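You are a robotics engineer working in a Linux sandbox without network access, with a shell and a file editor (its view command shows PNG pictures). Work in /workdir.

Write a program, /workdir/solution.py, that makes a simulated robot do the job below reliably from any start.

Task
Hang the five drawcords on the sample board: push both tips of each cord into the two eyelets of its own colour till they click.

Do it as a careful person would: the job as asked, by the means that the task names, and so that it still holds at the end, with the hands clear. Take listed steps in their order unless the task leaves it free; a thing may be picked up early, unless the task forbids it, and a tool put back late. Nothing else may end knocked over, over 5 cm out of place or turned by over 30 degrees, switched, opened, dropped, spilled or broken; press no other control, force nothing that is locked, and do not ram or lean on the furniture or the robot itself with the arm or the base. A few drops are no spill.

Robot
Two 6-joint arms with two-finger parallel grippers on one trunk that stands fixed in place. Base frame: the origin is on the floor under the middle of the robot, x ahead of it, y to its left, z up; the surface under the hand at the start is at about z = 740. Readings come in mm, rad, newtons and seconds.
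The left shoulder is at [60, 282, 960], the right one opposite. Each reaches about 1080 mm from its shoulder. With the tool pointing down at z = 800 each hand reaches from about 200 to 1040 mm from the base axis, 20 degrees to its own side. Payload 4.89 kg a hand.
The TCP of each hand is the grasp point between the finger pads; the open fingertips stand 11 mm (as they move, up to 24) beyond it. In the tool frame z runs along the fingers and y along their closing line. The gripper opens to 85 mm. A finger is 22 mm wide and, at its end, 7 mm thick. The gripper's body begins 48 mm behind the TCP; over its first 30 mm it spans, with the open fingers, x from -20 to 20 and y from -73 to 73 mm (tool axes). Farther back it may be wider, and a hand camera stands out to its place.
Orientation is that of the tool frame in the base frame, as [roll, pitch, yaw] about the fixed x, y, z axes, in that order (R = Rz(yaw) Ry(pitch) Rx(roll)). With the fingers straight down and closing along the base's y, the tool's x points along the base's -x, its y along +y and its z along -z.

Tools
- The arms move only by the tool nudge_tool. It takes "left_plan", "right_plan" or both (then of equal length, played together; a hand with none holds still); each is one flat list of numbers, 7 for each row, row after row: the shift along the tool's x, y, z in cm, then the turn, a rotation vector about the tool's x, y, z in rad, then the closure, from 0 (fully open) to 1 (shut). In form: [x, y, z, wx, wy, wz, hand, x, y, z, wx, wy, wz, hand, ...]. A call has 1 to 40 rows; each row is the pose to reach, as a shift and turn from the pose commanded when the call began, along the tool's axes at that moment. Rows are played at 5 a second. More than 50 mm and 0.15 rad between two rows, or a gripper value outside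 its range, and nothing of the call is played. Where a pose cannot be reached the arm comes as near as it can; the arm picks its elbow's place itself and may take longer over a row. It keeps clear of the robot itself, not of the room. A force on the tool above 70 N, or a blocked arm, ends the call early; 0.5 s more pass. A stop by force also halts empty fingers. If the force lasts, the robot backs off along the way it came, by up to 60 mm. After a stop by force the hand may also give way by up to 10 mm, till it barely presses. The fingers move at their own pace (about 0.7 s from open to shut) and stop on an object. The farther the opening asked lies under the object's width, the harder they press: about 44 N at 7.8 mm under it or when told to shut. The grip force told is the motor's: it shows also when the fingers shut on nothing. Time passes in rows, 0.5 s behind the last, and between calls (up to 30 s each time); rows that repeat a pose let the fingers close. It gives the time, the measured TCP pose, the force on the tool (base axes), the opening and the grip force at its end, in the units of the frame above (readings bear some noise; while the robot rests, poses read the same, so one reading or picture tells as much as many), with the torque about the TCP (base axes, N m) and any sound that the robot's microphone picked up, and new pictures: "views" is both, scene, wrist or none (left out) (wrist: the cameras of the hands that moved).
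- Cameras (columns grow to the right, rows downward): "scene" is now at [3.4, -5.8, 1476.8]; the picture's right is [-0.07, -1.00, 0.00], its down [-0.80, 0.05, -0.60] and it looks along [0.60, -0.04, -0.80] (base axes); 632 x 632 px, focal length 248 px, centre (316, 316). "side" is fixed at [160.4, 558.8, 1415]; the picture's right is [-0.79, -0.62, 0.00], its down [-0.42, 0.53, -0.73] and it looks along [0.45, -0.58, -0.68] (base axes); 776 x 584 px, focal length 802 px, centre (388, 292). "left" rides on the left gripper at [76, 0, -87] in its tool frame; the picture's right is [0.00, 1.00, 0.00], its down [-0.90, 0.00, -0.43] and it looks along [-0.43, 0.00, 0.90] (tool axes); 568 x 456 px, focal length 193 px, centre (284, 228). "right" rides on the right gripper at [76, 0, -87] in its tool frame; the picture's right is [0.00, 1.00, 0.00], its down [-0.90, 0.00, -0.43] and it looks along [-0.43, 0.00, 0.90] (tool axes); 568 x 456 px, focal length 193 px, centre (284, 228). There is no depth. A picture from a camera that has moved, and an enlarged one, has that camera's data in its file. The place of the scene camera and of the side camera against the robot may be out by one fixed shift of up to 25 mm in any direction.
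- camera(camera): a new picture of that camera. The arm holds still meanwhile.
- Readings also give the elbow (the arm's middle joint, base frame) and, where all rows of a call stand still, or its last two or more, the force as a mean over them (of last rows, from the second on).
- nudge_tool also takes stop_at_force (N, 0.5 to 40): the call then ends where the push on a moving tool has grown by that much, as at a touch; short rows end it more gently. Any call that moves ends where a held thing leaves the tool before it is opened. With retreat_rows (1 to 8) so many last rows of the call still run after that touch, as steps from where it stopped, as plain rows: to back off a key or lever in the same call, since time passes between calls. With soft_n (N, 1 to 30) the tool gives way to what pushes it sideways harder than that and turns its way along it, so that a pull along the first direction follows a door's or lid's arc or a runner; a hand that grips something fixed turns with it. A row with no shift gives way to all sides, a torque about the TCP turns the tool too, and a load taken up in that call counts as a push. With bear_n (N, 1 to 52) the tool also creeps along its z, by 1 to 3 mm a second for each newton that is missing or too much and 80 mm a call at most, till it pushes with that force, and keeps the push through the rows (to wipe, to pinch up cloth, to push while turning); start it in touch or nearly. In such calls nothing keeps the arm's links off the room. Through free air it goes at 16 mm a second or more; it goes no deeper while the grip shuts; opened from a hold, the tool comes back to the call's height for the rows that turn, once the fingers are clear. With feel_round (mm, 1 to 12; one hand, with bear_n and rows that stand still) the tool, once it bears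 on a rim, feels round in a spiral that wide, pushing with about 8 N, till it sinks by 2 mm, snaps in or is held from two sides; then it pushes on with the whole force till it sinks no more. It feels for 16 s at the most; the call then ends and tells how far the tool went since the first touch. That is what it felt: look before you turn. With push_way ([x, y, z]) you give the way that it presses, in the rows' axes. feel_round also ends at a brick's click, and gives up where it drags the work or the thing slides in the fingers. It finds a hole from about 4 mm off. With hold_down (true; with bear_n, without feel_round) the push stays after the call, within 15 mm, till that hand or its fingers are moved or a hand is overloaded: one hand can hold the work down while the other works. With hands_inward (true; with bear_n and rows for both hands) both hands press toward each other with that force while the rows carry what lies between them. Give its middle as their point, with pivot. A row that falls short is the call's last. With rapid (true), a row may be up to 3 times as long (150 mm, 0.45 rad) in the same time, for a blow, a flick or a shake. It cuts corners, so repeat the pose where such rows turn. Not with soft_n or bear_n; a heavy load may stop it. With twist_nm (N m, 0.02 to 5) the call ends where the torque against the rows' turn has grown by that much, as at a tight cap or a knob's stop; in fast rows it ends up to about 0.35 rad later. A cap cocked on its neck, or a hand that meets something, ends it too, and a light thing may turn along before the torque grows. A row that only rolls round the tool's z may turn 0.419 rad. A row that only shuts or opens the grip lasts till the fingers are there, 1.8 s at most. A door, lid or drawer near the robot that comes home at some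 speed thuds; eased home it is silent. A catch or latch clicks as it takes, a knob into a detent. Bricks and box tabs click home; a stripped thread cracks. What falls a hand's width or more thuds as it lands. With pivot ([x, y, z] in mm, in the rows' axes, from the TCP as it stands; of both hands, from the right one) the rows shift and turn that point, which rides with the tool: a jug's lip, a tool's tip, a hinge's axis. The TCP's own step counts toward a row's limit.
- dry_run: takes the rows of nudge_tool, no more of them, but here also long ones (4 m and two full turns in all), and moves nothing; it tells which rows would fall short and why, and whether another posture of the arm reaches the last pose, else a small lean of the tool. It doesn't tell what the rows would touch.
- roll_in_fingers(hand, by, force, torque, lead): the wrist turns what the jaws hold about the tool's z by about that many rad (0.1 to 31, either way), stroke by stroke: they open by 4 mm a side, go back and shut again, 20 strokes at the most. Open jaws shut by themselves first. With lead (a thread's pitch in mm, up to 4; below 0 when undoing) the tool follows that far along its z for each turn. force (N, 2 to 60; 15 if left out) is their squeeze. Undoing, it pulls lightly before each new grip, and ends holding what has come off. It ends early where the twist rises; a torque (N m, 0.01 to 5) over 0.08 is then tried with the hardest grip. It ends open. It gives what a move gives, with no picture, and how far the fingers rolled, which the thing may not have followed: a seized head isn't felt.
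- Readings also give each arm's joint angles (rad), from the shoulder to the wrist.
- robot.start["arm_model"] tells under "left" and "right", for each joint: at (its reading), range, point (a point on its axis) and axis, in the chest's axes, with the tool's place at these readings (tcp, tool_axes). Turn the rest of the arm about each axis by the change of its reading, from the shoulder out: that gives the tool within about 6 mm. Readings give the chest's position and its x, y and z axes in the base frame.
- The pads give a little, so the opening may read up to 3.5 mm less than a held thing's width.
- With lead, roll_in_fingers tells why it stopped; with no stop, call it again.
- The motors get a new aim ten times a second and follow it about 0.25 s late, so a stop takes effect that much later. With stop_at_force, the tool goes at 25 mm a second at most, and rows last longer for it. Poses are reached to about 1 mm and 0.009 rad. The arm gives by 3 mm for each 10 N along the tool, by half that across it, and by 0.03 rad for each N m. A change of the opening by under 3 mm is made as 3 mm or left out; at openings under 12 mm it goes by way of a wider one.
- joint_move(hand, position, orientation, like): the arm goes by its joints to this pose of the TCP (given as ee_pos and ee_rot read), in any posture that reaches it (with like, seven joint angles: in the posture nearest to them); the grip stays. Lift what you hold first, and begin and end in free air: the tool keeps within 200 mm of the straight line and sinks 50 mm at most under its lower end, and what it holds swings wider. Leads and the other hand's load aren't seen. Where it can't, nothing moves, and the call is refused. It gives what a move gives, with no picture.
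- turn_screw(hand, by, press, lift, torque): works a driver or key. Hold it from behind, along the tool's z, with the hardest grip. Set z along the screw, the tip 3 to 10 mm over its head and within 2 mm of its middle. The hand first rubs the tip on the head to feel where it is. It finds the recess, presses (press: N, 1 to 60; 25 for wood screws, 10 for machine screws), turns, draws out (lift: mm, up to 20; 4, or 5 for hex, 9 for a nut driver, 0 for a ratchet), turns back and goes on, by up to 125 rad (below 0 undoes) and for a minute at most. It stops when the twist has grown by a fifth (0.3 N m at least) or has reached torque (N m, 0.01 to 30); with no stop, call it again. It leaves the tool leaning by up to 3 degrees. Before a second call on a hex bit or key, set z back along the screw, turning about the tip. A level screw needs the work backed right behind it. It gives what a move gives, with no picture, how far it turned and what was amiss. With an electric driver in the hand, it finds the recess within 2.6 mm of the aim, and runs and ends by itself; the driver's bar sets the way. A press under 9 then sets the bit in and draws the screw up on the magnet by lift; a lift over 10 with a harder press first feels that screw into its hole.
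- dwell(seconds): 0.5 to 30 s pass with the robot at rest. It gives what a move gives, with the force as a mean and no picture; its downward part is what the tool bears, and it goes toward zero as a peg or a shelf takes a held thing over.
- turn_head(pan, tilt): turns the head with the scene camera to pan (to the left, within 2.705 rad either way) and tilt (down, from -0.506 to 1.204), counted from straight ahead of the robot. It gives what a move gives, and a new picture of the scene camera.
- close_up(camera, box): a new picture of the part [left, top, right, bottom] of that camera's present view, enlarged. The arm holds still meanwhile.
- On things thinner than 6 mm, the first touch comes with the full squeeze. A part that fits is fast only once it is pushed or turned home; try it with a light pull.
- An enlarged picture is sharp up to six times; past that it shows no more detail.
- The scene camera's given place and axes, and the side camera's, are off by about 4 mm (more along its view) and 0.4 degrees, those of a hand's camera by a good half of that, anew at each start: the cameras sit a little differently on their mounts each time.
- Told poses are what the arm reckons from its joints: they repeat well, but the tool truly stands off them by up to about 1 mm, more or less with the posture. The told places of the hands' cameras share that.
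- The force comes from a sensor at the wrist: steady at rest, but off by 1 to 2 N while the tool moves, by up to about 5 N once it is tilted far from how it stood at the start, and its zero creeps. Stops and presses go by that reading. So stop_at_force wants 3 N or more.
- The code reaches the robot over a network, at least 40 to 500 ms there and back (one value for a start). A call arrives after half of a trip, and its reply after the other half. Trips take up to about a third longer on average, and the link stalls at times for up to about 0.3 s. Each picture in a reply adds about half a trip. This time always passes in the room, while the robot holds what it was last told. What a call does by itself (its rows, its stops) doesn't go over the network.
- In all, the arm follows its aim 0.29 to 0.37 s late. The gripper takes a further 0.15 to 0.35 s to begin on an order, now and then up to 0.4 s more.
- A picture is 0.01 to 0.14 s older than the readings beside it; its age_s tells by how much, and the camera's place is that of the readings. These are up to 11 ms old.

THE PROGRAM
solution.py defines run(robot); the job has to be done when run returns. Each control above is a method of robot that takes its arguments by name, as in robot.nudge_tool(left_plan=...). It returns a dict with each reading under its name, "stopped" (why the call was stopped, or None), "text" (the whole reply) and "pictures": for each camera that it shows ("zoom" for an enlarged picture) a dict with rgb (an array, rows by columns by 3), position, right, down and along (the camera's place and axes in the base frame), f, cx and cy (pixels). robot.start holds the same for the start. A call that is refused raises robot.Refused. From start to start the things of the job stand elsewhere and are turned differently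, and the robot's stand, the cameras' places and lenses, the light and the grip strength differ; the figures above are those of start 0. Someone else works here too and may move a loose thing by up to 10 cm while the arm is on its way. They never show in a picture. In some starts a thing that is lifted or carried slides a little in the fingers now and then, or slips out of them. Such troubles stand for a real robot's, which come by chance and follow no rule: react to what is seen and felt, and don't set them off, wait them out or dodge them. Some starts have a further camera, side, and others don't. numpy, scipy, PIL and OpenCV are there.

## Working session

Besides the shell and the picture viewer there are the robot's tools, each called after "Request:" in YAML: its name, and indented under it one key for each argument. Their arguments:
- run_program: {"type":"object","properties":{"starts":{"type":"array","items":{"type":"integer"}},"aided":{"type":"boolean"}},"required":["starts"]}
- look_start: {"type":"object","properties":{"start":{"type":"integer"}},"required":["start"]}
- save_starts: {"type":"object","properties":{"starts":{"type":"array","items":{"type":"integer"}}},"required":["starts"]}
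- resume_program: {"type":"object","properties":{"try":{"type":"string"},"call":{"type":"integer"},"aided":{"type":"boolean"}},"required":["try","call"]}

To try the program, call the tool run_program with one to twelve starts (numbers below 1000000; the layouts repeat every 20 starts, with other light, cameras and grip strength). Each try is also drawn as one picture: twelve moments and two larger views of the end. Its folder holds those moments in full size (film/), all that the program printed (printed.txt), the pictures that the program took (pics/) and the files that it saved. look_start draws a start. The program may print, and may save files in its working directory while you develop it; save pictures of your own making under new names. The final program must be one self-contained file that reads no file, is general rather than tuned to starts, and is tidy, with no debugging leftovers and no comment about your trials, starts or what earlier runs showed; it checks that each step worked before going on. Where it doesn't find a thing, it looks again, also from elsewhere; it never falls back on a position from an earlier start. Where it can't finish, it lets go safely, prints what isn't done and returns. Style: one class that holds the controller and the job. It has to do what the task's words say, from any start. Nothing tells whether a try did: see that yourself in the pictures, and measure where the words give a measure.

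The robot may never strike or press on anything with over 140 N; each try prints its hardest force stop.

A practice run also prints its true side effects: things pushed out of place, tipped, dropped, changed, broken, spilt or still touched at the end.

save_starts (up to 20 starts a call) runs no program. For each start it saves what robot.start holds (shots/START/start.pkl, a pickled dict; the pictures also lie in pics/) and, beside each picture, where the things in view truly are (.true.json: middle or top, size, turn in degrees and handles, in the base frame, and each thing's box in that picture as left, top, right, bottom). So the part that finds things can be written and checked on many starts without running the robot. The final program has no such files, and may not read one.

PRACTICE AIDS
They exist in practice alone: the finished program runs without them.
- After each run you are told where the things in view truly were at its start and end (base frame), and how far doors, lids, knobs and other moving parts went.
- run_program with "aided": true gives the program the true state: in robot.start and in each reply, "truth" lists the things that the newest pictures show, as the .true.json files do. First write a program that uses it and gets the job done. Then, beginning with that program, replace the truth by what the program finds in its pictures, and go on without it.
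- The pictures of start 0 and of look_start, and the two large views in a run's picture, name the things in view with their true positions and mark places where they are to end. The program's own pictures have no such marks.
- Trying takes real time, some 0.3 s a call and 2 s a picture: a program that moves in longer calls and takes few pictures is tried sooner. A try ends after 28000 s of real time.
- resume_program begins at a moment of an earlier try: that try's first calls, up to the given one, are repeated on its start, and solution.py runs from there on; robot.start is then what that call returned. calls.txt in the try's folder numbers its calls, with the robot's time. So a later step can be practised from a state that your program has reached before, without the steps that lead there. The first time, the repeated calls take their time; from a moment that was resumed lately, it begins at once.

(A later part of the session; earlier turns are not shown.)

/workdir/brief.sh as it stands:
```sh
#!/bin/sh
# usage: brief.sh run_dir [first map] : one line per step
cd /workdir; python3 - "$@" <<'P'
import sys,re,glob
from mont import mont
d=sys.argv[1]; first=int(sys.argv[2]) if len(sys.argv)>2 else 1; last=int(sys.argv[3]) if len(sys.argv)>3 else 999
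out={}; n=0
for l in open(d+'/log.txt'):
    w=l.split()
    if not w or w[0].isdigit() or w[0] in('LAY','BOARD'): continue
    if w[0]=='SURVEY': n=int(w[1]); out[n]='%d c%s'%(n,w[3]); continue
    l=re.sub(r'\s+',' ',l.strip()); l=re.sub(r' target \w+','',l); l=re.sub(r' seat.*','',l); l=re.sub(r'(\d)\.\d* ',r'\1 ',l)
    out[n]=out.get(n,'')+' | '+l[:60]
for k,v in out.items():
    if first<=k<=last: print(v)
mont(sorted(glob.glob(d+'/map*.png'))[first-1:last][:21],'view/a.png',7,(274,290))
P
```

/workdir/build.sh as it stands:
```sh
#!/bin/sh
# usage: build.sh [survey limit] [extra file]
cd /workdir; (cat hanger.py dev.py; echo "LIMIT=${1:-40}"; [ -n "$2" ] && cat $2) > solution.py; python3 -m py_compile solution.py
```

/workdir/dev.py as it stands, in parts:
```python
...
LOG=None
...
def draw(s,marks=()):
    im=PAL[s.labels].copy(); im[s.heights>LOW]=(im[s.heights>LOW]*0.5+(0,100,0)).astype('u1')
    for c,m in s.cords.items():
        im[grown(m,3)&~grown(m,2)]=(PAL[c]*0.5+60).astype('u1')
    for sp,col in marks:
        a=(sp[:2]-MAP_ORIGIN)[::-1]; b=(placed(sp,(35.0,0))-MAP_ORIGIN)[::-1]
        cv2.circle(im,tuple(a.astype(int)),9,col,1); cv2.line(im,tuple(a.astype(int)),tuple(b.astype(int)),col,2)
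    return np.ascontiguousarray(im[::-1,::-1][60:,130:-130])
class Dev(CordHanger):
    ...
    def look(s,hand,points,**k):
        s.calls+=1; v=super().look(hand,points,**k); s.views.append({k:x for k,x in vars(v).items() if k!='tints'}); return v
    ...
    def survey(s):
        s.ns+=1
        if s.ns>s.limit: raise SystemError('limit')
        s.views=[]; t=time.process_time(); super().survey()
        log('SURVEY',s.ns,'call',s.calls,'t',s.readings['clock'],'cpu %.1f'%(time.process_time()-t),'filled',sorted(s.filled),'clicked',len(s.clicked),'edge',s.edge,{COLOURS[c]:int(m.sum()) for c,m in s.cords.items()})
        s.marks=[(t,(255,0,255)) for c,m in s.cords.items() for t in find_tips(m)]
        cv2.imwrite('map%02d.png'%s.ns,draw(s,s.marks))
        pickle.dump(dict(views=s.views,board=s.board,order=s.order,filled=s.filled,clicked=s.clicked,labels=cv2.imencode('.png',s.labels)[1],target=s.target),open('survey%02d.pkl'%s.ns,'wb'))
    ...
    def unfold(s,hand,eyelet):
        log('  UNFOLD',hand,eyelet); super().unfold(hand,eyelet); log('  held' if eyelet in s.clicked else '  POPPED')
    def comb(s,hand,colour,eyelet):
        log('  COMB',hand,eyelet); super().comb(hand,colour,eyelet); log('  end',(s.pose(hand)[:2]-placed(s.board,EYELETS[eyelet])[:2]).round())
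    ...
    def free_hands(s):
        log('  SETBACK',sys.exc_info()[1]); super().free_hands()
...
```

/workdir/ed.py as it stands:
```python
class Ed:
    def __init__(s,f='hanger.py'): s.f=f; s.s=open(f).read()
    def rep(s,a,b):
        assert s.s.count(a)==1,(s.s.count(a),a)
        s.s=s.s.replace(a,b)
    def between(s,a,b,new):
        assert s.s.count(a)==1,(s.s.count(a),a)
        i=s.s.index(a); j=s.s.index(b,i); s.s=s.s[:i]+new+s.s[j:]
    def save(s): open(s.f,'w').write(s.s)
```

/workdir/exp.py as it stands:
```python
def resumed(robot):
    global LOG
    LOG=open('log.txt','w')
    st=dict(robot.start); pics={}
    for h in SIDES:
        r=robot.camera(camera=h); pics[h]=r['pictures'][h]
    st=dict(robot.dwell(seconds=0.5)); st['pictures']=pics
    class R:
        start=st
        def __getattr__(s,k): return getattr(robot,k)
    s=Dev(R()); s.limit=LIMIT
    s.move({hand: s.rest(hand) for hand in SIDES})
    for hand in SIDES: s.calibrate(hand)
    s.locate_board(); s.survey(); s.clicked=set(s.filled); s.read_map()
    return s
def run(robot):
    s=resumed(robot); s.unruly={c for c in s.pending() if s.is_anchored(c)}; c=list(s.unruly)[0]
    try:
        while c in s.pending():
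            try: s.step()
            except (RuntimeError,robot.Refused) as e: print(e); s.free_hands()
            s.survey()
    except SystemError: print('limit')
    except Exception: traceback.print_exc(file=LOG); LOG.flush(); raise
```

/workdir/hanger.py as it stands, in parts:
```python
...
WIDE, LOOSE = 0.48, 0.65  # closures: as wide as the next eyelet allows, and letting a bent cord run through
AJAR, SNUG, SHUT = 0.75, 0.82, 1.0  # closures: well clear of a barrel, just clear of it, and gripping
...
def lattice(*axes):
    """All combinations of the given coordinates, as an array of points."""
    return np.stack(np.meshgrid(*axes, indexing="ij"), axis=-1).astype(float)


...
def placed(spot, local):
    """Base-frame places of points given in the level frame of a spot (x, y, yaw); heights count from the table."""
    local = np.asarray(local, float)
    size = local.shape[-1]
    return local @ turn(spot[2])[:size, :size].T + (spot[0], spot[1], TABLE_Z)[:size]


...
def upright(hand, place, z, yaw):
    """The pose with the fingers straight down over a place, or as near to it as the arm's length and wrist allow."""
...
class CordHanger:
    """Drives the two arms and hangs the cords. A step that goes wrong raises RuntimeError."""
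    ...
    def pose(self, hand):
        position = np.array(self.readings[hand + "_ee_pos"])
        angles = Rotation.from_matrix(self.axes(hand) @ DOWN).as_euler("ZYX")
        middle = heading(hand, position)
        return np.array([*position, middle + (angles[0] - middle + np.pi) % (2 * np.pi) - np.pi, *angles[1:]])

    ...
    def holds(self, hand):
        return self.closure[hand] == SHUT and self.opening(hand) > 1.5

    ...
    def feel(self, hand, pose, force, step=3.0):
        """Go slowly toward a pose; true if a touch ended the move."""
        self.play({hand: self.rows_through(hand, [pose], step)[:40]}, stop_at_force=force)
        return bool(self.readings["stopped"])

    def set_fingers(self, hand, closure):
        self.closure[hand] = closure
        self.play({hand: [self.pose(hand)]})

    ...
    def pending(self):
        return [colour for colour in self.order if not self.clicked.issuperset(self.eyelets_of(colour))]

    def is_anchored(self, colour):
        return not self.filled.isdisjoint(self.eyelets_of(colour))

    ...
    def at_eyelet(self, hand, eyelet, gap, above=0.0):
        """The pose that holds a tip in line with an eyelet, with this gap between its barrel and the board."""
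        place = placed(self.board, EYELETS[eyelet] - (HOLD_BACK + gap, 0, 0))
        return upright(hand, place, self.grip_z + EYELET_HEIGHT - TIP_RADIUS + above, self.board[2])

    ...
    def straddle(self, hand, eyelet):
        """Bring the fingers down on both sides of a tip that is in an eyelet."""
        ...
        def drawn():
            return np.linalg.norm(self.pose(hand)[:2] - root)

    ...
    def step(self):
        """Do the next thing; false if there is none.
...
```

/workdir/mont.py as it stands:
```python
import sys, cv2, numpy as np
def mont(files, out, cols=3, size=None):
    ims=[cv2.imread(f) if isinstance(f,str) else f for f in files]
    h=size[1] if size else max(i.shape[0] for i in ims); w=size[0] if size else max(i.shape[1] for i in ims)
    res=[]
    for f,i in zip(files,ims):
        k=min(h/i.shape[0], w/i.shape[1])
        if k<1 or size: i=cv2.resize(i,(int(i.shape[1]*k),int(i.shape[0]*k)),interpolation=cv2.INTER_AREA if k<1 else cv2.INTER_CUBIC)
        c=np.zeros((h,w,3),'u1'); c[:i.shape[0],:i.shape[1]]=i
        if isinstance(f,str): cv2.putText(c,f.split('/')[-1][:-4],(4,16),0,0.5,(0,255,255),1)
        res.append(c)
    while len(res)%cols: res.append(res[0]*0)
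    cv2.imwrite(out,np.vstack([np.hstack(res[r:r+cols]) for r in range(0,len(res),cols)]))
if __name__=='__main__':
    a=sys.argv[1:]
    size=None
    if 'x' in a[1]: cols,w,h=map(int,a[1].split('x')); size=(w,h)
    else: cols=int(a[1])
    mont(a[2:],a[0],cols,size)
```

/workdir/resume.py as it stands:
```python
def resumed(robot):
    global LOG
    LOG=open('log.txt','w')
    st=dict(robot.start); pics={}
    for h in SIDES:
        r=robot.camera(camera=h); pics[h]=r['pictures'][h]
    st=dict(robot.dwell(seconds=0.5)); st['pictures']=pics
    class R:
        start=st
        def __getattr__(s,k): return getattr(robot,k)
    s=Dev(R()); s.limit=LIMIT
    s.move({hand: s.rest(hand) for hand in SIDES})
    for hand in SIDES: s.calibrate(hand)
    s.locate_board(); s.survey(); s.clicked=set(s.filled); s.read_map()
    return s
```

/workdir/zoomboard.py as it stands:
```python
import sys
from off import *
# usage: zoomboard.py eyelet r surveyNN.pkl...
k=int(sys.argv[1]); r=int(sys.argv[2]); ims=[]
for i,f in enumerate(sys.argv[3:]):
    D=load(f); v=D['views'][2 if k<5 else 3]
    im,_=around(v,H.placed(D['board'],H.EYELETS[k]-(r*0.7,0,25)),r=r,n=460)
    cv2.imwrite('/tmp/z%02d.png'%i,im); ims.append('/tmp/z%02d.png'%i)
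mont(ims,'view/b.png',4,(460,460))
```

View /workdir/view/a.png

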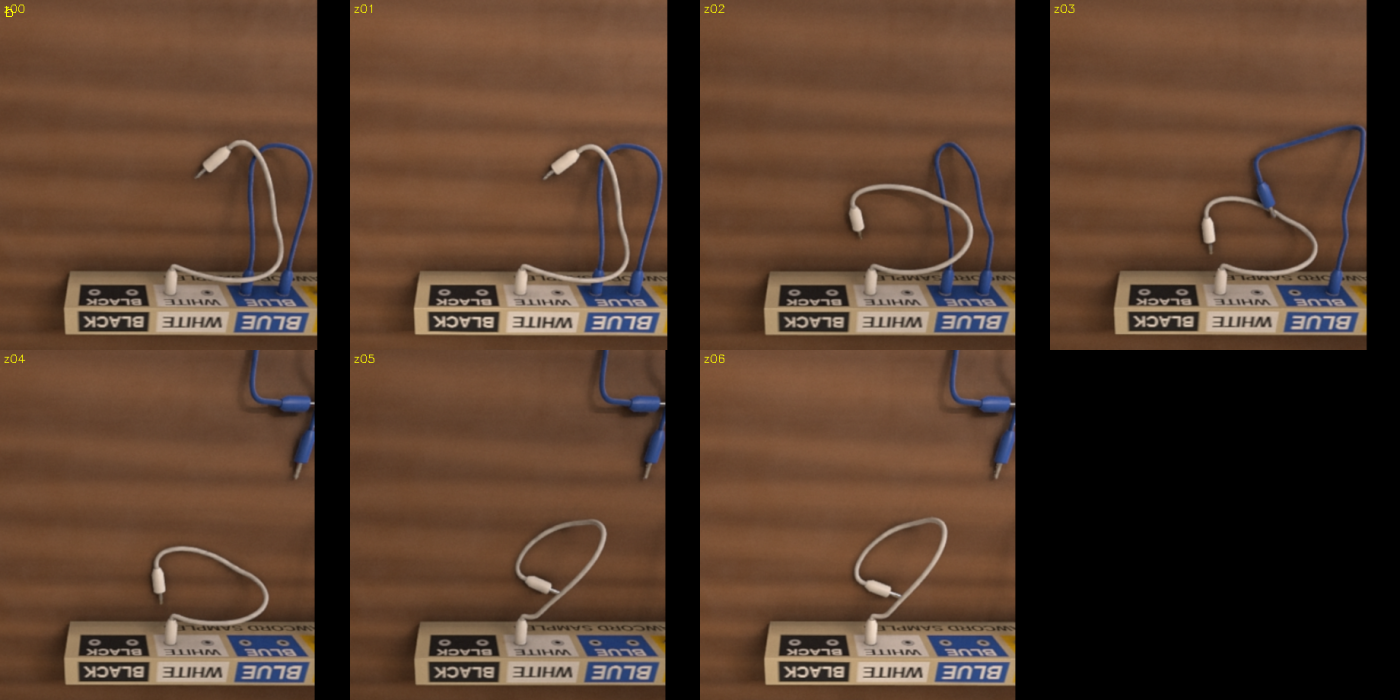

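```bash
cd /workdir && sed -i "s/s.locate_board(); s.survey(); s.clicked=set(s.filled); s.read_map()/s.locate_board(); s.clicked=set(globals().get('SEED',())); s.survey(); s.clicked=set(s.filled); s.read_map()/" resume.py && cat resume.py > exp.py; cat >> exp.py <<'P'
SEED=[0,1,2,3,4,5,7]
def run(robot):
    s=resumed(robot); hand='right'; e=7
    def w(tag):
        s.n+=1; s.calls+=1; v=CordHanger.look(s,hand,s.pose(hand)[:3]+lattice([-30,60],[-70,70],[-30,20]),with_fingers=True); cv2.imwrite('r%02d_%s.png'%(s.n,tag),v.rgb[::-1,::-1,::-1])
    s.straddle(hand,e); w('straddle'); s.set_fingers(hand,WIDE); w('wide')
    for gap,above in ((1,-12),(12,-20),(23,-29),(34,-38),(45,-46.5),(65,-46.5),(85,-46.5)):
        s.feel(hand,s.at_eyelet(hand,e,gap,above),12.0,step=4.0); w('g%d'%gap)
    s.set_fingers(hand,SHUT); w('shut')
P
./build.sh 7 exp.py
```

```text
(no output)
```

Request:
resume_program:
  try: "runs/037_start55"
  call: 307
  aided: true

```text
start 55: the program ran to its end; ended at 588 s after 43 calls; force stops 0; side effects: white drawcord is still touched; picture: runs/040_start55/film.png
truly, at the start (base frame, mm): red drawcord middle [489.0, 52.0, 743.0]; red cord tip middle [571.0, 86.0, 746.0], turned -81.0 degrees; red cord tip middle [577.0, 45.0, 746.0], turned -81.0 degrees; yellow drawcord middle [497.0, 161.0, 743.0]; yellow cord tip middle [568.0, 214.0, 746.0], turned -67.0 degrees; yellow cord tip middle [585.0, 175.0, 746.0], turned -67.0 degrees; blue drawcord middle [501.0, -95.0, 743.0]; blue cord tip middle [588.0, -73.0, 746.0], turned -90.0 degrees; blue cord tip middle [588.0, -115.0, 746.0], turned -90.0 degrees; white drawcord middle [929.0, -96.0, 761.0]; white cord tip middle [962.0, -68.0, 746.0], turned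 34.0 degrees; white cord tip middle [969.0, -43.0, 747.0], turned 33.0 degrees; black drawcord middle [540.0, -207.0, 743.0]; black cord tip middle [628.0, -218.0, 746.0], turned -111.0 degrees; black cord tip middle [613.0, -258.0, 746.0], turned -111.0 degrees; large lock spring middle [500.0, 290.0, 763.0], turned -90.0 degrees
truly, at the end (base frame, mm): red drawcord middle [598.0, 153.0, 780.0]; red cord tip middle [684.0, 172.0, 792.0], turned -90.0 degrees; red cord tip middle [684.0, 132.0, 792.0], turned -90.0 degrees; yellow drawcord middle [599.0, 72.0, 778.0]; yellow cord tip middle [683.0, 92.0, 792.0], turned -90.0 degrees; yellow cord tip middle [684.0, 52.0, 792.0], turned -90.0 degrees; blue drawcord middle [599.0, -7.0, 780.0]; blue cord tip middle [684.0, 12.0, 792.0], turned -90.0 degrees; blue cord tip middle [684.0, -28.0, 792.0], turned -90.0 degrees; white drawcord middle [590.0, -144.0, 766.0]; white cord tip middle [628.0, -203.0, 746.0], turned -47.0 degrees; white cord tip middle [684.0, -108.0, 792.0], turned -91.0 degrees; black drawcord middle [320.0, 85.0, 743.0]; black cord tip middle [383.0, 1.0, 746.0], turned -165.0 degrees; black cord tip middle [247.0, 6.0, 746.0], turned 159.0 degrees; large lock spring middle [500.0, 328.0, 763.0], turned -90.0 degrees
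```

```bash
cd /workdir && python3 mont.py view/a.png 5x380x290 runs/040_start55/r[0-9]*.png; tail -10 runs/040_start55/log.txt | cut -c1-130
```

```text
    21 572.1 r 12 [ 677.1  -108.7   811.8     0.01    0.     -0.  ] err [ 0.24 -0.53  0.3 ] F [0.7, -0.3, 0.3] w 21.2 {'stop_at_fo
    23 573.8 r 1 [ 676.9  -108.7   811.8     0.01   -0.01   -0.  ] err [-0.2  0.   0. ] F [0.5, 0.1, 0.5] w 44.4   
    25 575.5 r 4 [ 675.7 -107.1  800.6    0.    -0.     0. ] err [-1.16  1.07  1.1 ] F [-3.9, 0.1, 3.8] w 44.4 {'stop_at_force': 1
    27 577.2 r 4 [ 667.   -109.1   791.      0.      0.      0.01] err [ 1.14 -0.88 -0.5 ] F [1.9, 1.0, 0.7] w 44.4 {'stop_at_forc
    29 578.9 r 4 [ 655.1 -108.3  782.6    0.     0.    -0. ] err [ 0.24 -0.03  0.1 ] F [3.2, -0.6, 1.1] w 44.4 {'stop_at_force': 1
    31 580.5 r 4 [ 643.8  -108.4   773.1     0.01    0.     -0.  ] err [-0.06 -0.08 -0.4 ] F [2.8, -0.5, 1.2] w 44.4 {'stop_at_for
    33 582.2 r 4 [ 633.  -108.   765.2   -0.    -0.    -0. ] err [0.14 0.36 0.2 ] F [2.9, -0.6, 1.3] w 44.4 {'stop_at_force': 12.0
    35 584.4 r 6 [ 612.6  -109.    764.9     0.01    0.01   -0.  ] err [-0.26 -0.55 -0.1 ] F [1.4, 0.0, -0.1] w 44.4 {'stop_at_for
    37 586.3 r 5 [ 592.5  -108.6   764.7     0.01   -0.      0.01] err [-0.36 -0.06 -0.3 ] F [1.0, 0.2, 0.0] w 44.4 {'stop_at_forc
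    39 588.2 r 1 [ 592.6  -108.5   764.7     0.01   -0.      0.01] err [0.1 0.1 0. ] F [1.4, 0.2, 0.1] w 0.0   
```

View /workdir/view/a.png

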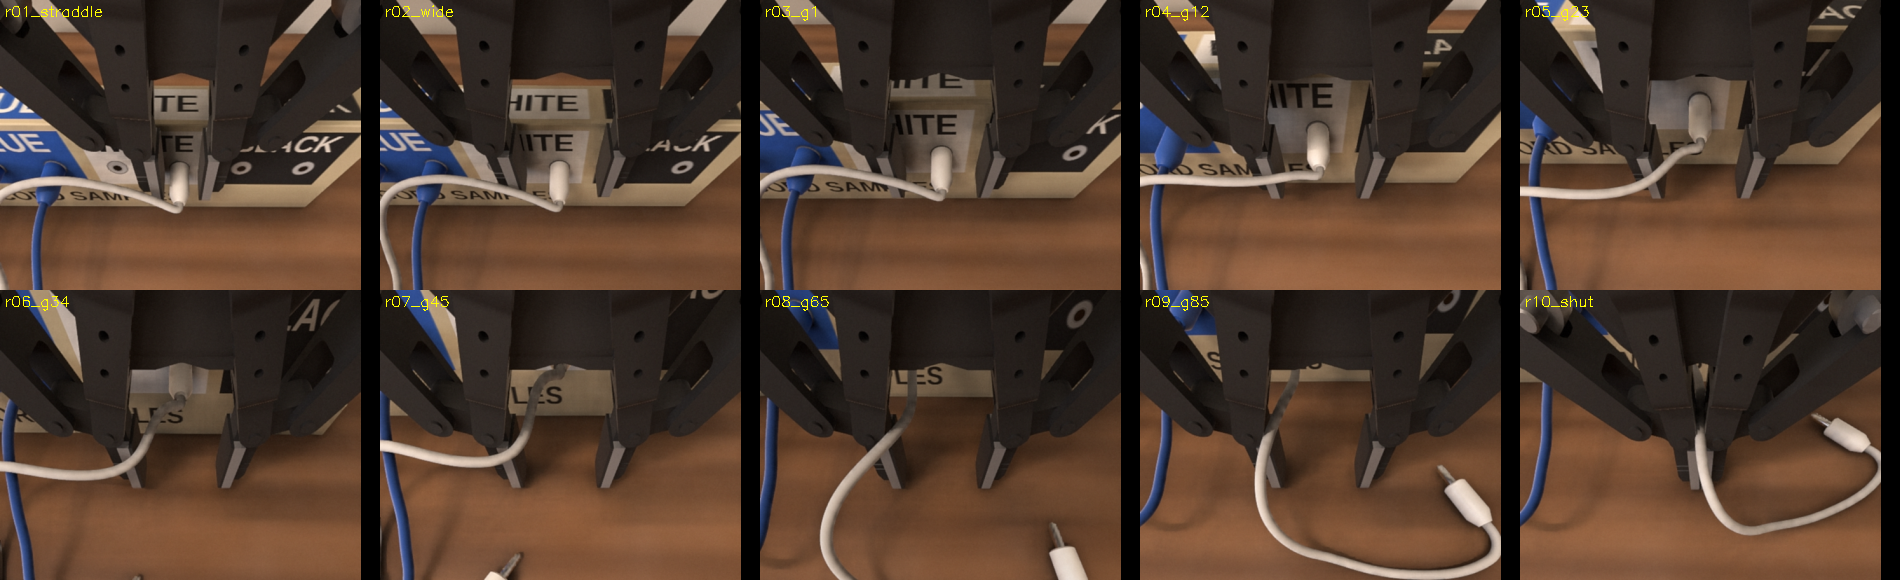

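```bash
cd /workdir && python3 - <<'P'
from ed import Ed
e=Ed()
e.between('''        for gap, above in ((1.0, -12.0)''','''        if self.holds(hand) and not self.feel(hand, self.at_eyelet(hand, eyelet, 85.0, -11.0)''','''        for gap, above in ((1.0, -12.0), (55.0, -39.0), (85.0, -39.0)):
            if self.feel(hand, self.at_eyelet(hand, eyelet, gap, above), 12.0, step=4.0):
                return
        self.set_fingers(hand, SHUT)
        if not self.holds(hand):  # a cord that sticks straight out passes above the pads
            self.set_fingers(hand, LOOSE)
            self.feel(hand, self.at_eyelet(hand, eyelet, 85.0, -14.0), 5.0, step=5.0)
            self.set_fingers(hand, SHUT)
''')
e.save()
P
cat resume.py > exp.py; cat >> exp.py <<'P'
SEED=[0,1,2,3,4,5,7]
def run(robot):
    s=resumed(robot); s.unruly={c for c in s.pending() if s.is_anchored(c)}; c=list(s.unruly)[0]
    try:
        while c in s.pending():
            try: s.step()
            except (RuntimeError,robot.Refused) as e: print(e); s.free_hands()
            s.survey()
    except SystemError: print('limit')
    except Exception: traceback.print_exc(file=LOG); LOG.flush(); raise
P
./build.sh 7 exp.py
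```

```text
(no output)
```

Request:
resume_program:
  try: "runs/037_start55"
  call: 307
  aided: true

```text
start 55: the program ran to its end; ended at 740 s after 132 calls; force stops 0; side effects: none; picture: runs/041_start55/film.png
truly, at the start (base frame, mm): red drawcord middle [489.0, 52.0, 743.0]; red cord tip middle [571.0, 86.0, 746.0], turned -81.0 degrees; red cord tip middle [577.0, 45.0, 746.0], turned -81.0 degrees; yellow drawcord middle [497.0, 161.0, 743.0]; yellow cord tip middle [568.0, 214.0, 746.0], turned -67.0 degrees; yellow cord tip middle [585.0, 175.0, 746.0], turned -67.0 degrees; blue drawcord middle [501.0, -95.0, 743.0]; blue cord tip middle [588.0, -73.0, 746.0], turned -90.0 degrees; blue cord tip middle [588.0, -115.0, 746.0], turned -90.0 degrees; white drawcord middle [929.0, -96.0, 761.0]; white cord tip middle [962.0, -68.0, 746.0], turned 34.0 degrees; white cord tip middle [969.0, -43.0, 747.0], turned 33.0 degrees; black drawcord middle [540.0, -207.0, 743.0]; black cord tip middle [628.0, -218.0, 746.0], turned -111.0 degrees; black cord tip middle [613.0, -258.0, 746.0], turned -111.0 degrees; large lock spring middle [500.0, 290.0, 763.0], turned -90.0 degrees
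truly, at the end (base frame, mm): red drawcord middle [598.0, 153.0, 780.0]; red cord tip middle [684.0, 172.0, 792.0], turned -90.0 degrees; red cord tip middle [684.0, 132.0, 792.0], turned -90.0 degrees; yellow drawcord middle [599.0, 72.0, 778.0]; yellow cord tip middle [683.0, 92.0, 792.0], turned -90.0 degrees; yellow cord tip middle [684.0, 52.0, 792.0], turned -90.0 degrees; blue drawcord middle [599.0, -7.0, 780.0]; blue cord tip middle [684.0, 12.0, 792.0], turned -90.0 degrees; blue cord tip middle [684.0, -28.0, 792.0], turned -90.0 degrees; white drawcord middle [474.0, -76.0, 750.0]; white cord tip middle [524.0, -82.0, 747.0], turned 46.0 degrees; white cord tip middle [545.0, -71.0, 748.0], turned 53.0 degrees; black drawcord middle [320.0, 85.0, 743.0]; black cord tip middle [383.0, 1.0, 746.0], turned -165.0 degrees; black cord tip middle [247.0, 6.0, 746.0], turned 159.0 degrees; large lock spring middle [500.0, 328.0, 763.0], turned -90.0 degrees
the hand has no room at the white cord's tip
the hand has no room at the white cord's tip
limit
```

```bash
cd /workdir && ./brief.sh runs/041_start55 | cut -c1-200; python3 zoomboard.py 7 170 runs/041_start55/survey0*.pkl;  python3 mont.py view/a.png 1x1400x350 view/b.png
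```

```text
1 c19 | FREE white 7 [-120 33.] -46 | COMB right 7 | UNFOLD right 7 | held | end [-99 -1.]
2 c37 | FREE white 7 [-51 -41.] 50 | PICK right white [ 631 -159 -0 ] tip | SIGHT yaw 48 h 6 tilt 0 | SETBACK the hand has no room at the white cord's tip
3 c52 | FREE white 7 [-51 -41.] 50 | PICK right white [ 631 -159 -0 ] tip | SIGHT yaw 48 h 6 tilt 0 | SETBACK the hand has no room at the white cord's tip
4 c67 | FREE white 7 [-50 -42.] 49 | COMB right 7 | UNFOLD right 7 | held | end [-100 0.]
5 c85 | FREE white 7 [-41 -27.] 62 | COMB right 7 | UNFOLD right 7 | held | end [-98 -0.]
6 c103 | FREE white 7 [-36 -2.] 76 | COMB right 7 | UNFOLD right 7 | held | end [-99 -0.]
7 c121 | FREE white 7 [-35 7.] 81 | FREE white 7 [-44 -31.] -113 | UNPLUG right 7
```

View /workdir/view/a.png

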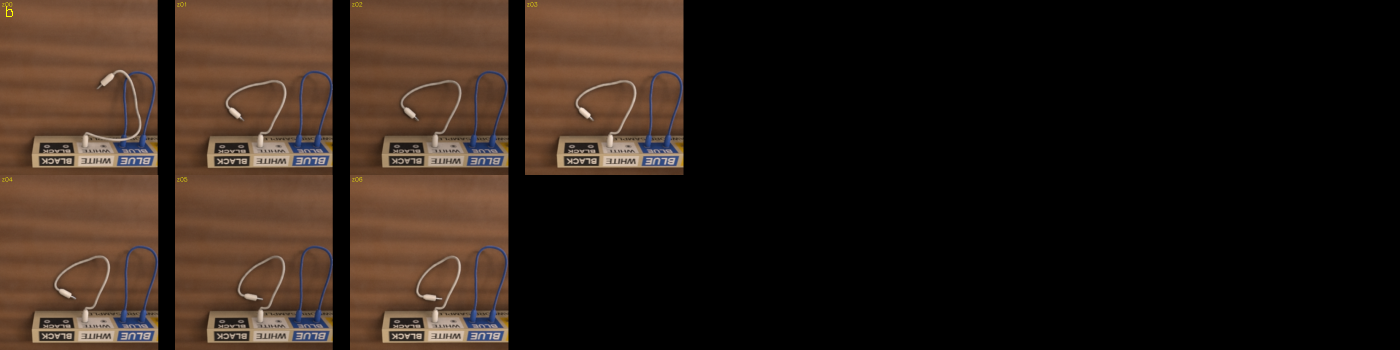

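```bash
cd /workdir && python3 - <<'P'
from ed import Ed
e=Ed()
e.between('''        for gap, above in ((1.0, -12.0)''','''        if self.holds(hand) and not self.feel(hand, self.at_eyelet(hand, eyelet, 85.0, -11.0)''','''        for gap, above in ((1.0, -12.0), (45.0, -20.0), (85.0, -22.0)):
            if self.feel(hand, self.at_eyelet(hand, eyelet, gap, above), 12.0, step=4.0):
                return
        self.set_fingers(hand, SHUT)
        if not self.holds(hand):  # a cord that droops passes under the pads
            self.set_fingers(hand, WIDE)
            self.feel(hand, self.at_eyelet(hand, eyelet, 85.0, -46.0), 5.0, step=4.0)
            self.set_fingers(hand, SHUT)
''')
e.save()
P
./build.sh 7 exp.py; t=$(grep "^SURVEY 10 " runs/037_start11/log.txt | awk '{print $6}'); grep " $t s" runs/037_start11/calls.txt
```

```text
210 348.6 s nudge_tool
211 348.6 s close_up
```

Request:
resume_program:
  try: "runs/037_start55"
  call: 307
  aided: true

```text
start 55: the program ran to its end; ended at 920 s after 205 calls; force stops 0; side effects: none; picture: runs/042_start55/film.png
truly, at the start (base frame, mm): red drawcord middle [489.0, 52.0, 743.0]; red cord tip middle [571.0, 86.0, 746.0], turned -81.0 degrees; red cord tip middle [577.0, 45.0, 746.0], turned -81.0 degrees; yellow drawcord middle [497.0, 161.0, 743.0]; yellow cord tip middle [568.0, 214.0, 746.0], turned -67.0 degrees; yellow cord tip middle [585.0, 175.0, 746.0], turned -67.0 degrees; blue drawcord middle [501.0, -95.0, 743.0]; blue cord tip middle [588.0, -73.0, 746.0], turned -90.0 degrees; blue cord tip middle [588.0, -115.0, 746.0], turned -90.0 degrees; white drawcord middle [929.0, -96.0, 761.0]; white cord tip middle [962.0, -68.0, 746.0], turned 34.0 degrees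; white cord tip middle [969.0, -43.0, 747.0], turned 33.0 degrees; black drawcord middle [540.0, -207.0, 743.0]; black cord tip middle [628.0, -218.0, 746.0], turned -111.0 degrees; black cord tip middle [613.0, -258.0, 746.0], turned -111.0 degrees; large lock spring middle [500.0, 290.0, 763.0], turned -90.0 degrees
truly, at the end (base frame, mm): red drawcord middle [598.0, 153.0, 780.0]; red cord tip middle [684.0, 172.0, 792.0], turned -90.0 degrees; red cord tip middle [684.0, 132.0, 792.0], turned -90.0 degrees; yellow drawcord middle [599.0, 72.0, 778.0]; yellow cord tip middle [683.0, 92.0, 792.0], turned -90.0 degrees; yellow cord tip middle [684.0, 52.0, 792.0], turned -90.0 degrees; blue drawcord middle [599.0, -6.0, 780.0]; blue cord tip middle [684.0, 12.0, 792.0], turned -90.0 degrees; blue cord tip middle [684.0, -27.0, 792.0], turned -90.0 degrees; white drawcord middle [609.0, -98.0, 818.0]; white cord tip middle [683.0, -68.0, 792.0], turned -90.0 degrees; white cord tip middle [684.0, -108.0, 792.0], turned -90.0 degrees; black drawcord middle [320.0, 85.0, 743.0]; black cord tip middle [383.0, 1.0, 746.0], turned -165.0 degrees; black cord tip middle [247.0, 6.0, 746.0], turned 159.0 degrees; large lock spring middle [500.0, 328.0, 763.0], turned -90.0 degrees
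the fingers did not come down on the table
the fingers did not come down on the table
the tip did not click into its eyelet
the tip did not click into its eyelet
limit
```

```bash
cd /workdir && ./brief.sh runs/042_start55 | cut -c1-200; python3 zoomboard.py 7 170 runs/042_start55/survey0*.pkl;  python3 mont.py view/a.png 1x1400x350 view/b.png
```

```text
1 c29 | FREE white 7 [-120 33.] -47 | COMB right 7 | UNFOLD right 7 | held | end [-141 -57.]
2 c53 | FREE white 7 [-204 -73.] 123 | PICK right white [ 495 -192 0 ] tip | SIGHT yaw 123 h 6 tilt 0 | SETBACK the fingers did not come down on the table
3 c71 | FREE white 7 [-211 -53.] 115 | PICK right white [ 486 -173 0 ] tip | SIGHT yaw 114 h 6 tilt 0 | SETBACK the fingers did not come down on the table
4 c89 | FREE white 7 [-212 -30.] 104 | PICK right white [ 483 -151 0 ] tip | SIGHT yaw 104 h 5 tilt 1 | PLUG right 6 False t 48.2 | SETBACK the tip did not click into its eyelet
5 c123 | FREE white 7 [-211 -29.] 110 | PICK right white [ 485 -150 0 ] tip | SIGHT yaw 111 h 6 tilt 11 | PLUG right 6 False t 43.6 | SETBACK the tip did not click into its eyelet
6 c160 | FREE white 7 [-210 -29.] 114 | COMB right 7 | UNFOLD right 7 | held | end [-99 -1.]
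7 c178 | FREE white 7 [-167 22.] 83 | PICK right white [522 -99 0 ] tip | SIGHT yaw 84 h 7 tilt 16 | PLUG right 6 True t 3.7 | UNFOLD right 6 | held
```

View /workdir/view/a.png

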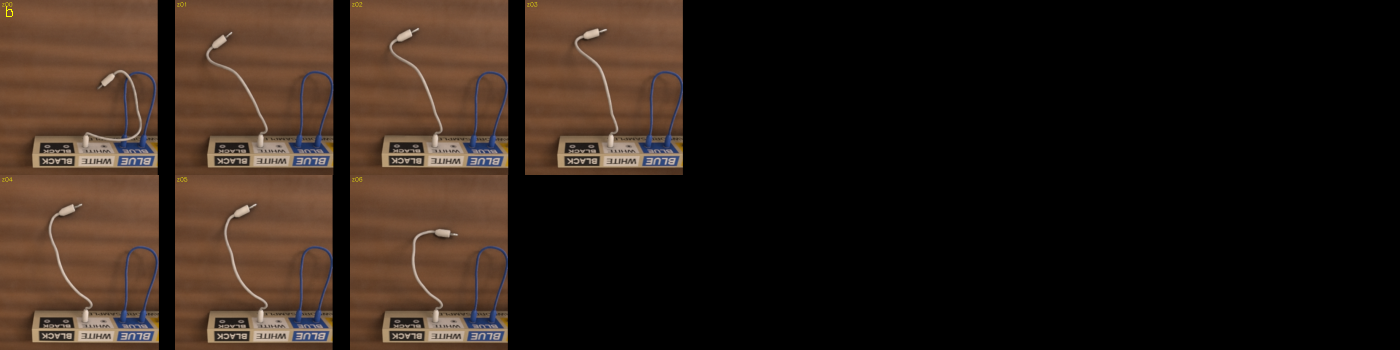

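```bash
cd /workdir && awk '/^SURVEY 1 /,/^SURVEY 2 /' runs/042_start55/log.txt | grep -v " l " | cut -c1-175 | sed 's/  */ /g' | sed -n 7,22p; echo; awk '/^SURVEY 2 /,/SETBACK/' runs/042_start55/log.txt | grep -v " l " | cut -c1-175 | sed 's/  */ /g'| tail -4;  echo; awk '/^SURVEY 4 /,/SETBACK/' runs/042_start55/log.txt | grep -v " l " | sed 's/  */ /g' | cut -c1-175 | tail -26
```

```text
 32 589.4 r 1 [ 676.7 -108.2 812.7 0.01 0. -0. ] err [ 0. -0.1 0. ] F [0.7, -0.2, 0.1] w 44.4 
 33 590.9 r 4 [ 675.6 -107.7 799.9 0. -0. -0. ] err [-1.3 0.36 0.4 ] F [-4.9, 0.2, 4.9] w 44.4 {'stop_at_force': 12.0} 
 34 593.8 r 11 [ 634.7 -108. 790.7 0. -0. 0.01] err [ 1.8 0.22 -0.8 ] F [1.5, 0.1, 0.1] w 44.4 {'stop_at_force': 12.0} 
 35 596.7 r 11 [ 593.3 -108.8 790. 0. 0.01 0.01] err [ 0.4 -0.44 0.5 ] F [1.3, 0.1, 0.0] w 44.4 {'stop_at_force': 12.0} 
 36 598.4 r 1 [ 593.4 -108.7 790.1 0. 0.01 0.01] err [0.1 0.1 0.1] F [1.2, 0.2, 0.1] w 4.0 
 37 599.7 r 3 [ 592.4 -108.2 799.9 0. -0. -0.01] err [-0.5 0.16 -0.6 ] F [1.6, 0.1, -0.7] w 4.0 {'stop_at_force': 5.0} 
 38 602.4 r 38 [ 587.4 -108.3 800.2 0. -0. -0.01] err [21.5 0.16 -0.3 ] F [3.9, 0.3, -1.0] w 4.0 {'stop_at_force': 3.0} 10 (right hand): the force on the 
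 held
 39 605.1 r 10 [ 606.3 -137. 765. 0.46 -0. 0. ] err [ 0.07 -0. -0.5 ] F [0.5, 0.5, 0.9] w 4.0 {'stop_at_force': 4.0} 
 40 606.5 r 1 [ 606.2 -136.9 765.2 0.46 -0. 0. ] err [-0.1 0.1 0.2] F [0.2, -0.1, 0.4] w 30.0 
 41 608.8 r 23 [ 577. -151.8 765.6 0.46 -0. 0. ] err [73.56 36.68 0.1 ] F [0.7, -0.3, 0.5] w 30.0 {'stop_at_force': 4.0} 9 (right hand): the force on the 
 42 610.4 r 17 [ 566. -157. 766.1 0.46 -0. 0. ] err [62.56 31.48 0.6 ] F [2.1, 0.4, 0.2] w 30.0 {'stop_at_force': 4.0} 5 (right hand): the force on the t
 43 612.0 r 15 [ 555.3 -163. 766.1 0.46 -0. 0. ] err [51.86 25.48 0.6 ] F [2.4, 0.4, 0.2] w 30.0 {'stop_at_force': 4.0} 5 (right hand): the force on the t
 44 613.4 r 12 [ 551.3 -164.6 766.4 0.46 -0. 0. ] err [47.86 23.88 0.9 ] F [3.6, 1.4, 0.6] w 30.0 {'stop_at_force': 4.0} 3 (right hand): the force on the t
 45 614.9 r 1 [ 551.1 -164.2 765.8 0.46 -0. -0. ] err [-0.2 0.4 -0.6] F [3.2, 1.5, 0.4] w 0.4 
 46 616.2 r 1 [ 550.8 -164.6 765.2 0.47 -0. 0. ] err [-0.3 -0.4 -0.6] F [2.1, 0.4, 0.6] w 21.2 

 SIGHT yaw 123 h 6.8 tilt 0
 61 635.1 r 4 [ 496.2 -192.3 784.3 2.16 -0. -0. ] err [0.36 0.19 0.3 ] F [0.5, -0.4, 0.5] w 21.2 
 62 637.0 r 9 [ 495.7 -192.7 773.2 2.16 -0. 0. ] err [-0.14 -0.21 15.2 ] F [0.7, -0.7, 1.4] w 21.6 {'stop_at_force': 4.0} 6 (right hand): the force on the t
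 SETBACK the fingers did not come down on the table

SURVEY 4 call 89 t 672.5 cpu 0.7 filled [0, 1, 2, 3, 4, 5, 7] clicked 7 edge -503.0 {'white': 2035, 'black': 1796}
 FREE white 7 [-212. -30.] 104
 PICK right white [ 483.09 -151.01 0. ] tip target white
 90 676.0 r 9 [ 485.5 -311.4 880. 0. -0. -0. ] err [ 1.84 -0.39 0. ] F [0.8, -0.5, 0.4] w 21.6 
 92 677.9 r 5 [ 482.2 -150.1 880.1 0. -0. -0.01] err [-0.89 0.91 0.1 ] F [0.5, -0.8, -0.3] w 21.6 
 94 679.6 r 4 [481.4 8.7 880.8 0. -0. 0. ] err [-1.12 -0.29 0.8 ] F [0.4, -0.6, -0.3] w 21.6 
 96 684.2 r 16 [ 484.8 -152.8 880.2 1.83 -0.01 0. ] err [ 1.23 -0.88 0.2 ] F [0.6, 0.0, -0.3] w 21.6 
 SIGHT yaw 104 h 5.5 tilt 1
 97 685.7 r 4 [ 483.3 -151.4 783.1 1.83 0. 0. ] err [-0.27 0.52 -0.9 ] F [0.7, -0.6, 0.5] w 21.6 
 98 688.2 r 9 [ 483.7 -151.9 764.2 1.82 0. -0. ] err [0.13 0.02 6.2 ] F [0.8, -0.3, 0.9] w 21.6 {'stop_at_force': 4.0} 9 (right hand): the force on the tool changed by as muc 
 99 689.1 r 1 [ 483.9 -152.8 765.2 1.83 0. 0. ] err [ 0.33 -0.88 0. ] F [0.5, -0.6, 0.2] w 21.6 
 100 690.6 r 1 [ 483.9 -152.8 765.3 1.83 0. 0. ] err [0. 0. 0.1] F [0.4, -0.7, 0.4] w 12.0 
 101 695.1 r 19 [649.1 -68.1 812.3 0. -0. 0.01] err [-0.66 0.06 0.63] F [0.6, -0.4, 0.1] w 11.6 
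 102 696.2 r 2 [657.6 -67.9 811.8 0. 0.02 -0. ] err [0.45 0.24 0.14] F [0.2, -0.2, -0.1] w 11.6 
 103 698.2 r 18 [665.2 -67.8 811.6 0. 0.02 -0. ] err [-44.95 0.15 -0.06] F [-0.5, -0.2, 0.0] w 11.6 {'stop_at_force': 22.0} 7 (right hand): the force on the tool changed by as
 104 699.1 r 1 [657.6 -68. 810.9 0. 0.02 -0. ] err [ 0.37 -0.17 -0.7 ] F [1.0, -0.5, -0.3] w 11.6 
 105 717.0 r 3 [665.2 -68.7 811. 0.01 0.02 0.02] err [ 7.6 -0.7 0.1] F [-5.8, -0.6, 1.1] w 11.6 {'bear_n': 8.0, 'feel_round': 4.0, 'push_way': [-1.0, 0.0, 0.0]} ['the right to
 106 718.2 r 2 [659.2 -68.7 811.5 0. 0.02 -0.02] err [ 2.05 -0.56 -0.16] F [0.9, -0.5, -0.4] w 11.6 
 107 720.0 r 17 [665.9 -68.3 811.7 0. 0.02 -0.02] err [-44.25 -0.35 0.04] F [0.0, -0.3, -0.2] w 11.6 {'stop_at_force': 22.0} 6 (right hand): the force on the tool changed by a
 108 721.1 r 2 [657.6 -67.4 811.4 0. 0.02 -0.02] err [ 0.39 0.93 -0.3 ] F [1.0, -0.4, -0.2] w 11.6 
 109 739.2 r 3 [666. -74. 810.2 0. 0.02 -0.01] err [ 8.4 -6.6 -1.2] F [-4.9, 0.8, 1.8] w 11.6 {'bear_n': 8.0, 'feel_round': 9.0, 'push_way': [-1.0, 0.0, 0.0]} ['the right tool
 110 740.3 r 2 [659.8 -68.6 811.4 -0. 0.02 -0. ] err [ 2.65 -0.46 -0.26] F [1.1, -0.4, 0.1] w 11.6 
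 111 742.2 r 17 [666.6 -68.1 811.4 -0. 0.02 -0. ] err [-43.55 -0.15 -0.26] F [0.9, -0.5, -0.4] w 11.6 {'stop_at_force': 22.0} 7 (right hand): the force on the tool changed by 
 112 743.3 r 2 [656.7 -68.7 811.8 -0. 0.02 -0. ] err [-0.43 -0.57 0.4 ] F [1.1, -0.6, -0.4] w 11.6 
 PLUG right 6 False t 48.2 seat [-21.06 -0.64 0.13 -0. 0.02 -0. ]
 SETBACK the tip did not click into its eyelet
```

```bash
cd /workdir && python3 - <<'P'
from ed import Ed
e=Ed()
e.between('''    def unfold(self''','''    def comb(self''','''    def unfold(self, hand, eyelet):
        """Sweep the cord behind a straddled tip into line with it, pinch it there and draw it lightly taut.

        Gives the height at which the hand got hold of the cord, or None.
        """
        self.set_fingers(hand, WIDE)
        for gap, above in ((1.0, -12.0), (45.0, -20.0), (85.0, -22.0)):
            if self.feel(hand, self.at_eyelet(hand, eyelet, gap, above), 12.0, step=4.0):
                return None
        self.set_fingers(hand, SHUT)
        if not self.holds(hand):  # a cord that droops passes under the pads
            self.set_fingers(hand, WIDE)
            self.feel(hand, self.at_eyelet(hand, eyelet, 85.0, -46.0), 5.0, step=4.0)
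            self.set_fingers(hand, SHUT)
        level = self.pose(hand)[2]
        if self.holds(hand) and not self.feel(hand, self.at_eyelet(hand, eyelet, 85.0, -15.0), 5.0, step=5.0):
            self.feel(hand, self.at_eyelet(hand, eyelet, 112.0, -15.0), 3.0, step=0.7)
        return level if self.holds(hand) else None

''')
e.rep('''        def draw(distance, force, step):
            return self.feel(hand, upright(hand, placed((*root, yaw), (-distance, 0.0)), self.grip_z, yaw), force, step)
''','''        def draw(distance, z, force, step):
            return self.feel(hand, upright(hand, placed((*root, yaw), (-distance, 0.0)), z, yaw), force, step)
''')
e.rep("return any(not draw(distance, 4.0, 5.0) for _ in range(4))","return any(not draw(distance, self.grip_z, 4.0, 5.0) for _ in range(5))")
e.rep('''        self.unfold(hand, eyelet)
        if self.holds(hand):
            draw(drawn() - 12.0, 4.0, 5.0)
''','''        level = self.unfold(hand, eyelet)
        if level is not None:
            draw(drawn() - 10.0, level, 4.0, 5.0)
''')
e.rep("draw(drawn() + 30.0, 3.0, 0.8)","draw(drawn() + 30.0, self.pose(hand)[2], 3.0, 0.8)")
e.save()
P
sed -i "s/log('  UNFOLD',hand,eyelet); super().unfold(hand,eyelet); log('  held' if eyelet in s.clicked else '  POPPED')/r=super().unfold(hand,eyelet); log('  UNFOLD',r and round(r),'' if eyelet in s.clicked else 'POPPED'); return r/" dev.py; ./build.sh 7 exp.py
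```

```text
(no output)
```

Request:
resume_program:
  try: "runs/037_start55"
  call: 307
  aided: true

```text
start 55: the program ran to its end; ended at 773 s after 146 calls; force stops 0; side effects: none; picture: runs/043_start55/film.png
truly, at the start (base frame, mm): red drawcord middle [489.0, 52.0, 743.0]; red cord tip middle [571.0, 86.0, 746.0], turned -81.0 degrees; red cord tip middle [577.0, 45.0, 746.0], turned -81.0 degrees; yellow drawcord middle [497.0, 161.0, 743.0]; yellow cord tip middle [568.0, 214.0, 746.0], turned -67.0 degrees; yellow cord tip middle [585.0, 175.0, 746.0], turned -67.0 degrees; blue drawcord middle [501.0, -95.0, 743.0]; blue cord tip middle [588.0, -73.0, 746.0], turned -90.0 degrees; blue cord tip middle [588.0, -115.0, 746.0], turned -90.0 degrees; white drawcord middle [929.0, -96.0, 761.0]; white cord tip middle [962.0, -68.0, 746.0], turned 34.0 degrees; white cord tip middle [969.0, -43.0, 747.0], turned 33.0 degrees; black drawcord middle [540.0, -207.0, 743.0]; black cord tip middle [628.0, -218.0, 746.0], turned -111.0 degrees; black cord tip middle [613.0, -258.0, 746.0], turned -111.0 degrees; large lock spring middle [500.0, 290.0, 763.0], turned -90.0 degrees
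truly, at the end (base frame, mm): red drawcord middle [598.0, 153.0, 780.0]; red cord tip middle [684.0, 172.0, 792.0], turned -90.0 degrees; red cord tip middle [684.0, 132.0, 792.0], turned -90.0 degrees; yellow drawcord middle [599.0, 72.0, 778.0]; yellow cord tip middle [683.0, 92.0, 792.0], turned -90.0 degrees; yellow cord tip middle [684.0, 52.0, 792.0], turned -90.0 degrees; blue drawcord middle [599.0, -7.0, 780.0]; blue cord tip middle [684.0, 12.0, 792.0], turned -90.0 degrees; blue cord tip middle [684.0, -28.0, 792.0], turned -90.0 degrees; white drawcord middle [469.0, -97.0, 750.0]; white cord tip middle [517.0, -104.0, 747.0], turned 52.0 degrees; white cord tip middle [542.0, -88.0, 747.0], turned 71.0 degrees; black drawcord middle [320.0, 85.0, 743.0]; black cord tip middle [383.0, 1.0, 746.0], turned -165.0 degrees; black cord tip middle [247.0, 6.0, 746.0], turned 159.0 degrees; large lock spring middle [500.0, 328.0, 763.0], turned -90.0 degrees
the fingers did not come down on the table
the fingers did not come down on the table
limit
```

```bash
cd /workdir && ./brief.sh runs/043_start55 | cut -c1-200; awk '/^SURVEY 1 /,/^SURVEY 2 /' runs/043_start55/log.txt | grep -v " l " | cut -c1-135 | sed 's/  */ /g' | sed -n 13,26p; python3 zoomboard.py 7 170 runs/043_start55/survey0*.pkl;  python3 mont.py view/a.png 1x1400x350 view/b.png
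```

```text
1 c24 | FREE white 7 [-120 34.] -48 | COMB right 7 | UNFOLD 789 | end [-188 -82.]
2 c45 | FREE white 7 [-21 -7.] 90 | FREE white 7 [-23 -46.] -106 | COMB right 7 | UNFOLD 790 | end [-188 -81.]
3 c66 | FREE white 7 [-18 -3.] -62 | COMB right 7 | UNFOLD None | end [-15 -0.]
4 c78 | FREE white 7 [-18 -5.] -62 | COMB right 7 | UNFOLD 790 | end [-189 -82.]
5 c99 | FREE white 7 [-43 47.] 130 | UNPLUG right 7
6 c113 | PICK right white [ 517 -112 1 ] tip | SIGHT yaw -3 h 11 tilt -17 | SETBACK the fingers did not come down on the table
7 c131 | PICK right white [ 517 -111 1.61] tip | SIGHT yaw -7 h 11 tilt -9 | SETBACK the fingers did not come down on the table
 UNFOLD 789 
 34 597.1 r 8 [ 603.4 -139. 789.9 0.47 -0. -0. ] err [-1. -0.11 0.7 ] F [-0.2, 0.7, 0.2] w 3.2 {'stop_at_force': 4
 35 598.6 r 1 [ 603.3 -138.9 789.9 0.47 -0. -0. ] err [-0.1 0.1 0. ] F [0.0, 0.4, 0.1] w 30.0 
 36 603.9 r 23 [ 504. -190.5 765.4 0.47 -0. -0. ] err [ 0.62 -0.69 -0.1 ] F [1.0, 0.0, -0.2] w 30.0 {'stop_at_force':
 37 605.5 r 1 [ 504. -190.4 765.4 0.47 -0. -0. ] err [0. 0.1 0. ] F [0.9, -0.1, -0.4] w 0.0 
 38 606.8 r 1 [ 504. -190.4 765.4 0.47 -0. -0. ] err [0. 0. 0.] F [1.0, 0.0, -0.5] w 20.8 
 39 608.3 r 4 [ 504.1 -190.5 880.6 0.47 0. 0. ] err [ 0.1 -0.1 0.6] F [0.7, -0.2, -0.7] w 20.8 
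 end [-188. -82.]
 40 610.4 r 7 [ 552. -179.5 1119.9 0.01 0.25 -0. ] err [-0.06 0.21 -0.1 ] F [0.3, -1.3, -0.6] w 20.8 
 43 612.2 r 3 [ 552. -179.8 1119.3 0. -0.1 0. ] err [-0.06 -0.09 -0.7 ] F [0.1, 0.0, -0.5] w 20.8 
SURVEY 2 call 45 t 612.2 cpu 0.8 filled [0, 1, 2, 3, 4, 5, 7] clicked 7 edge -504.0 {'white': 2148, 'black': 1785}
```

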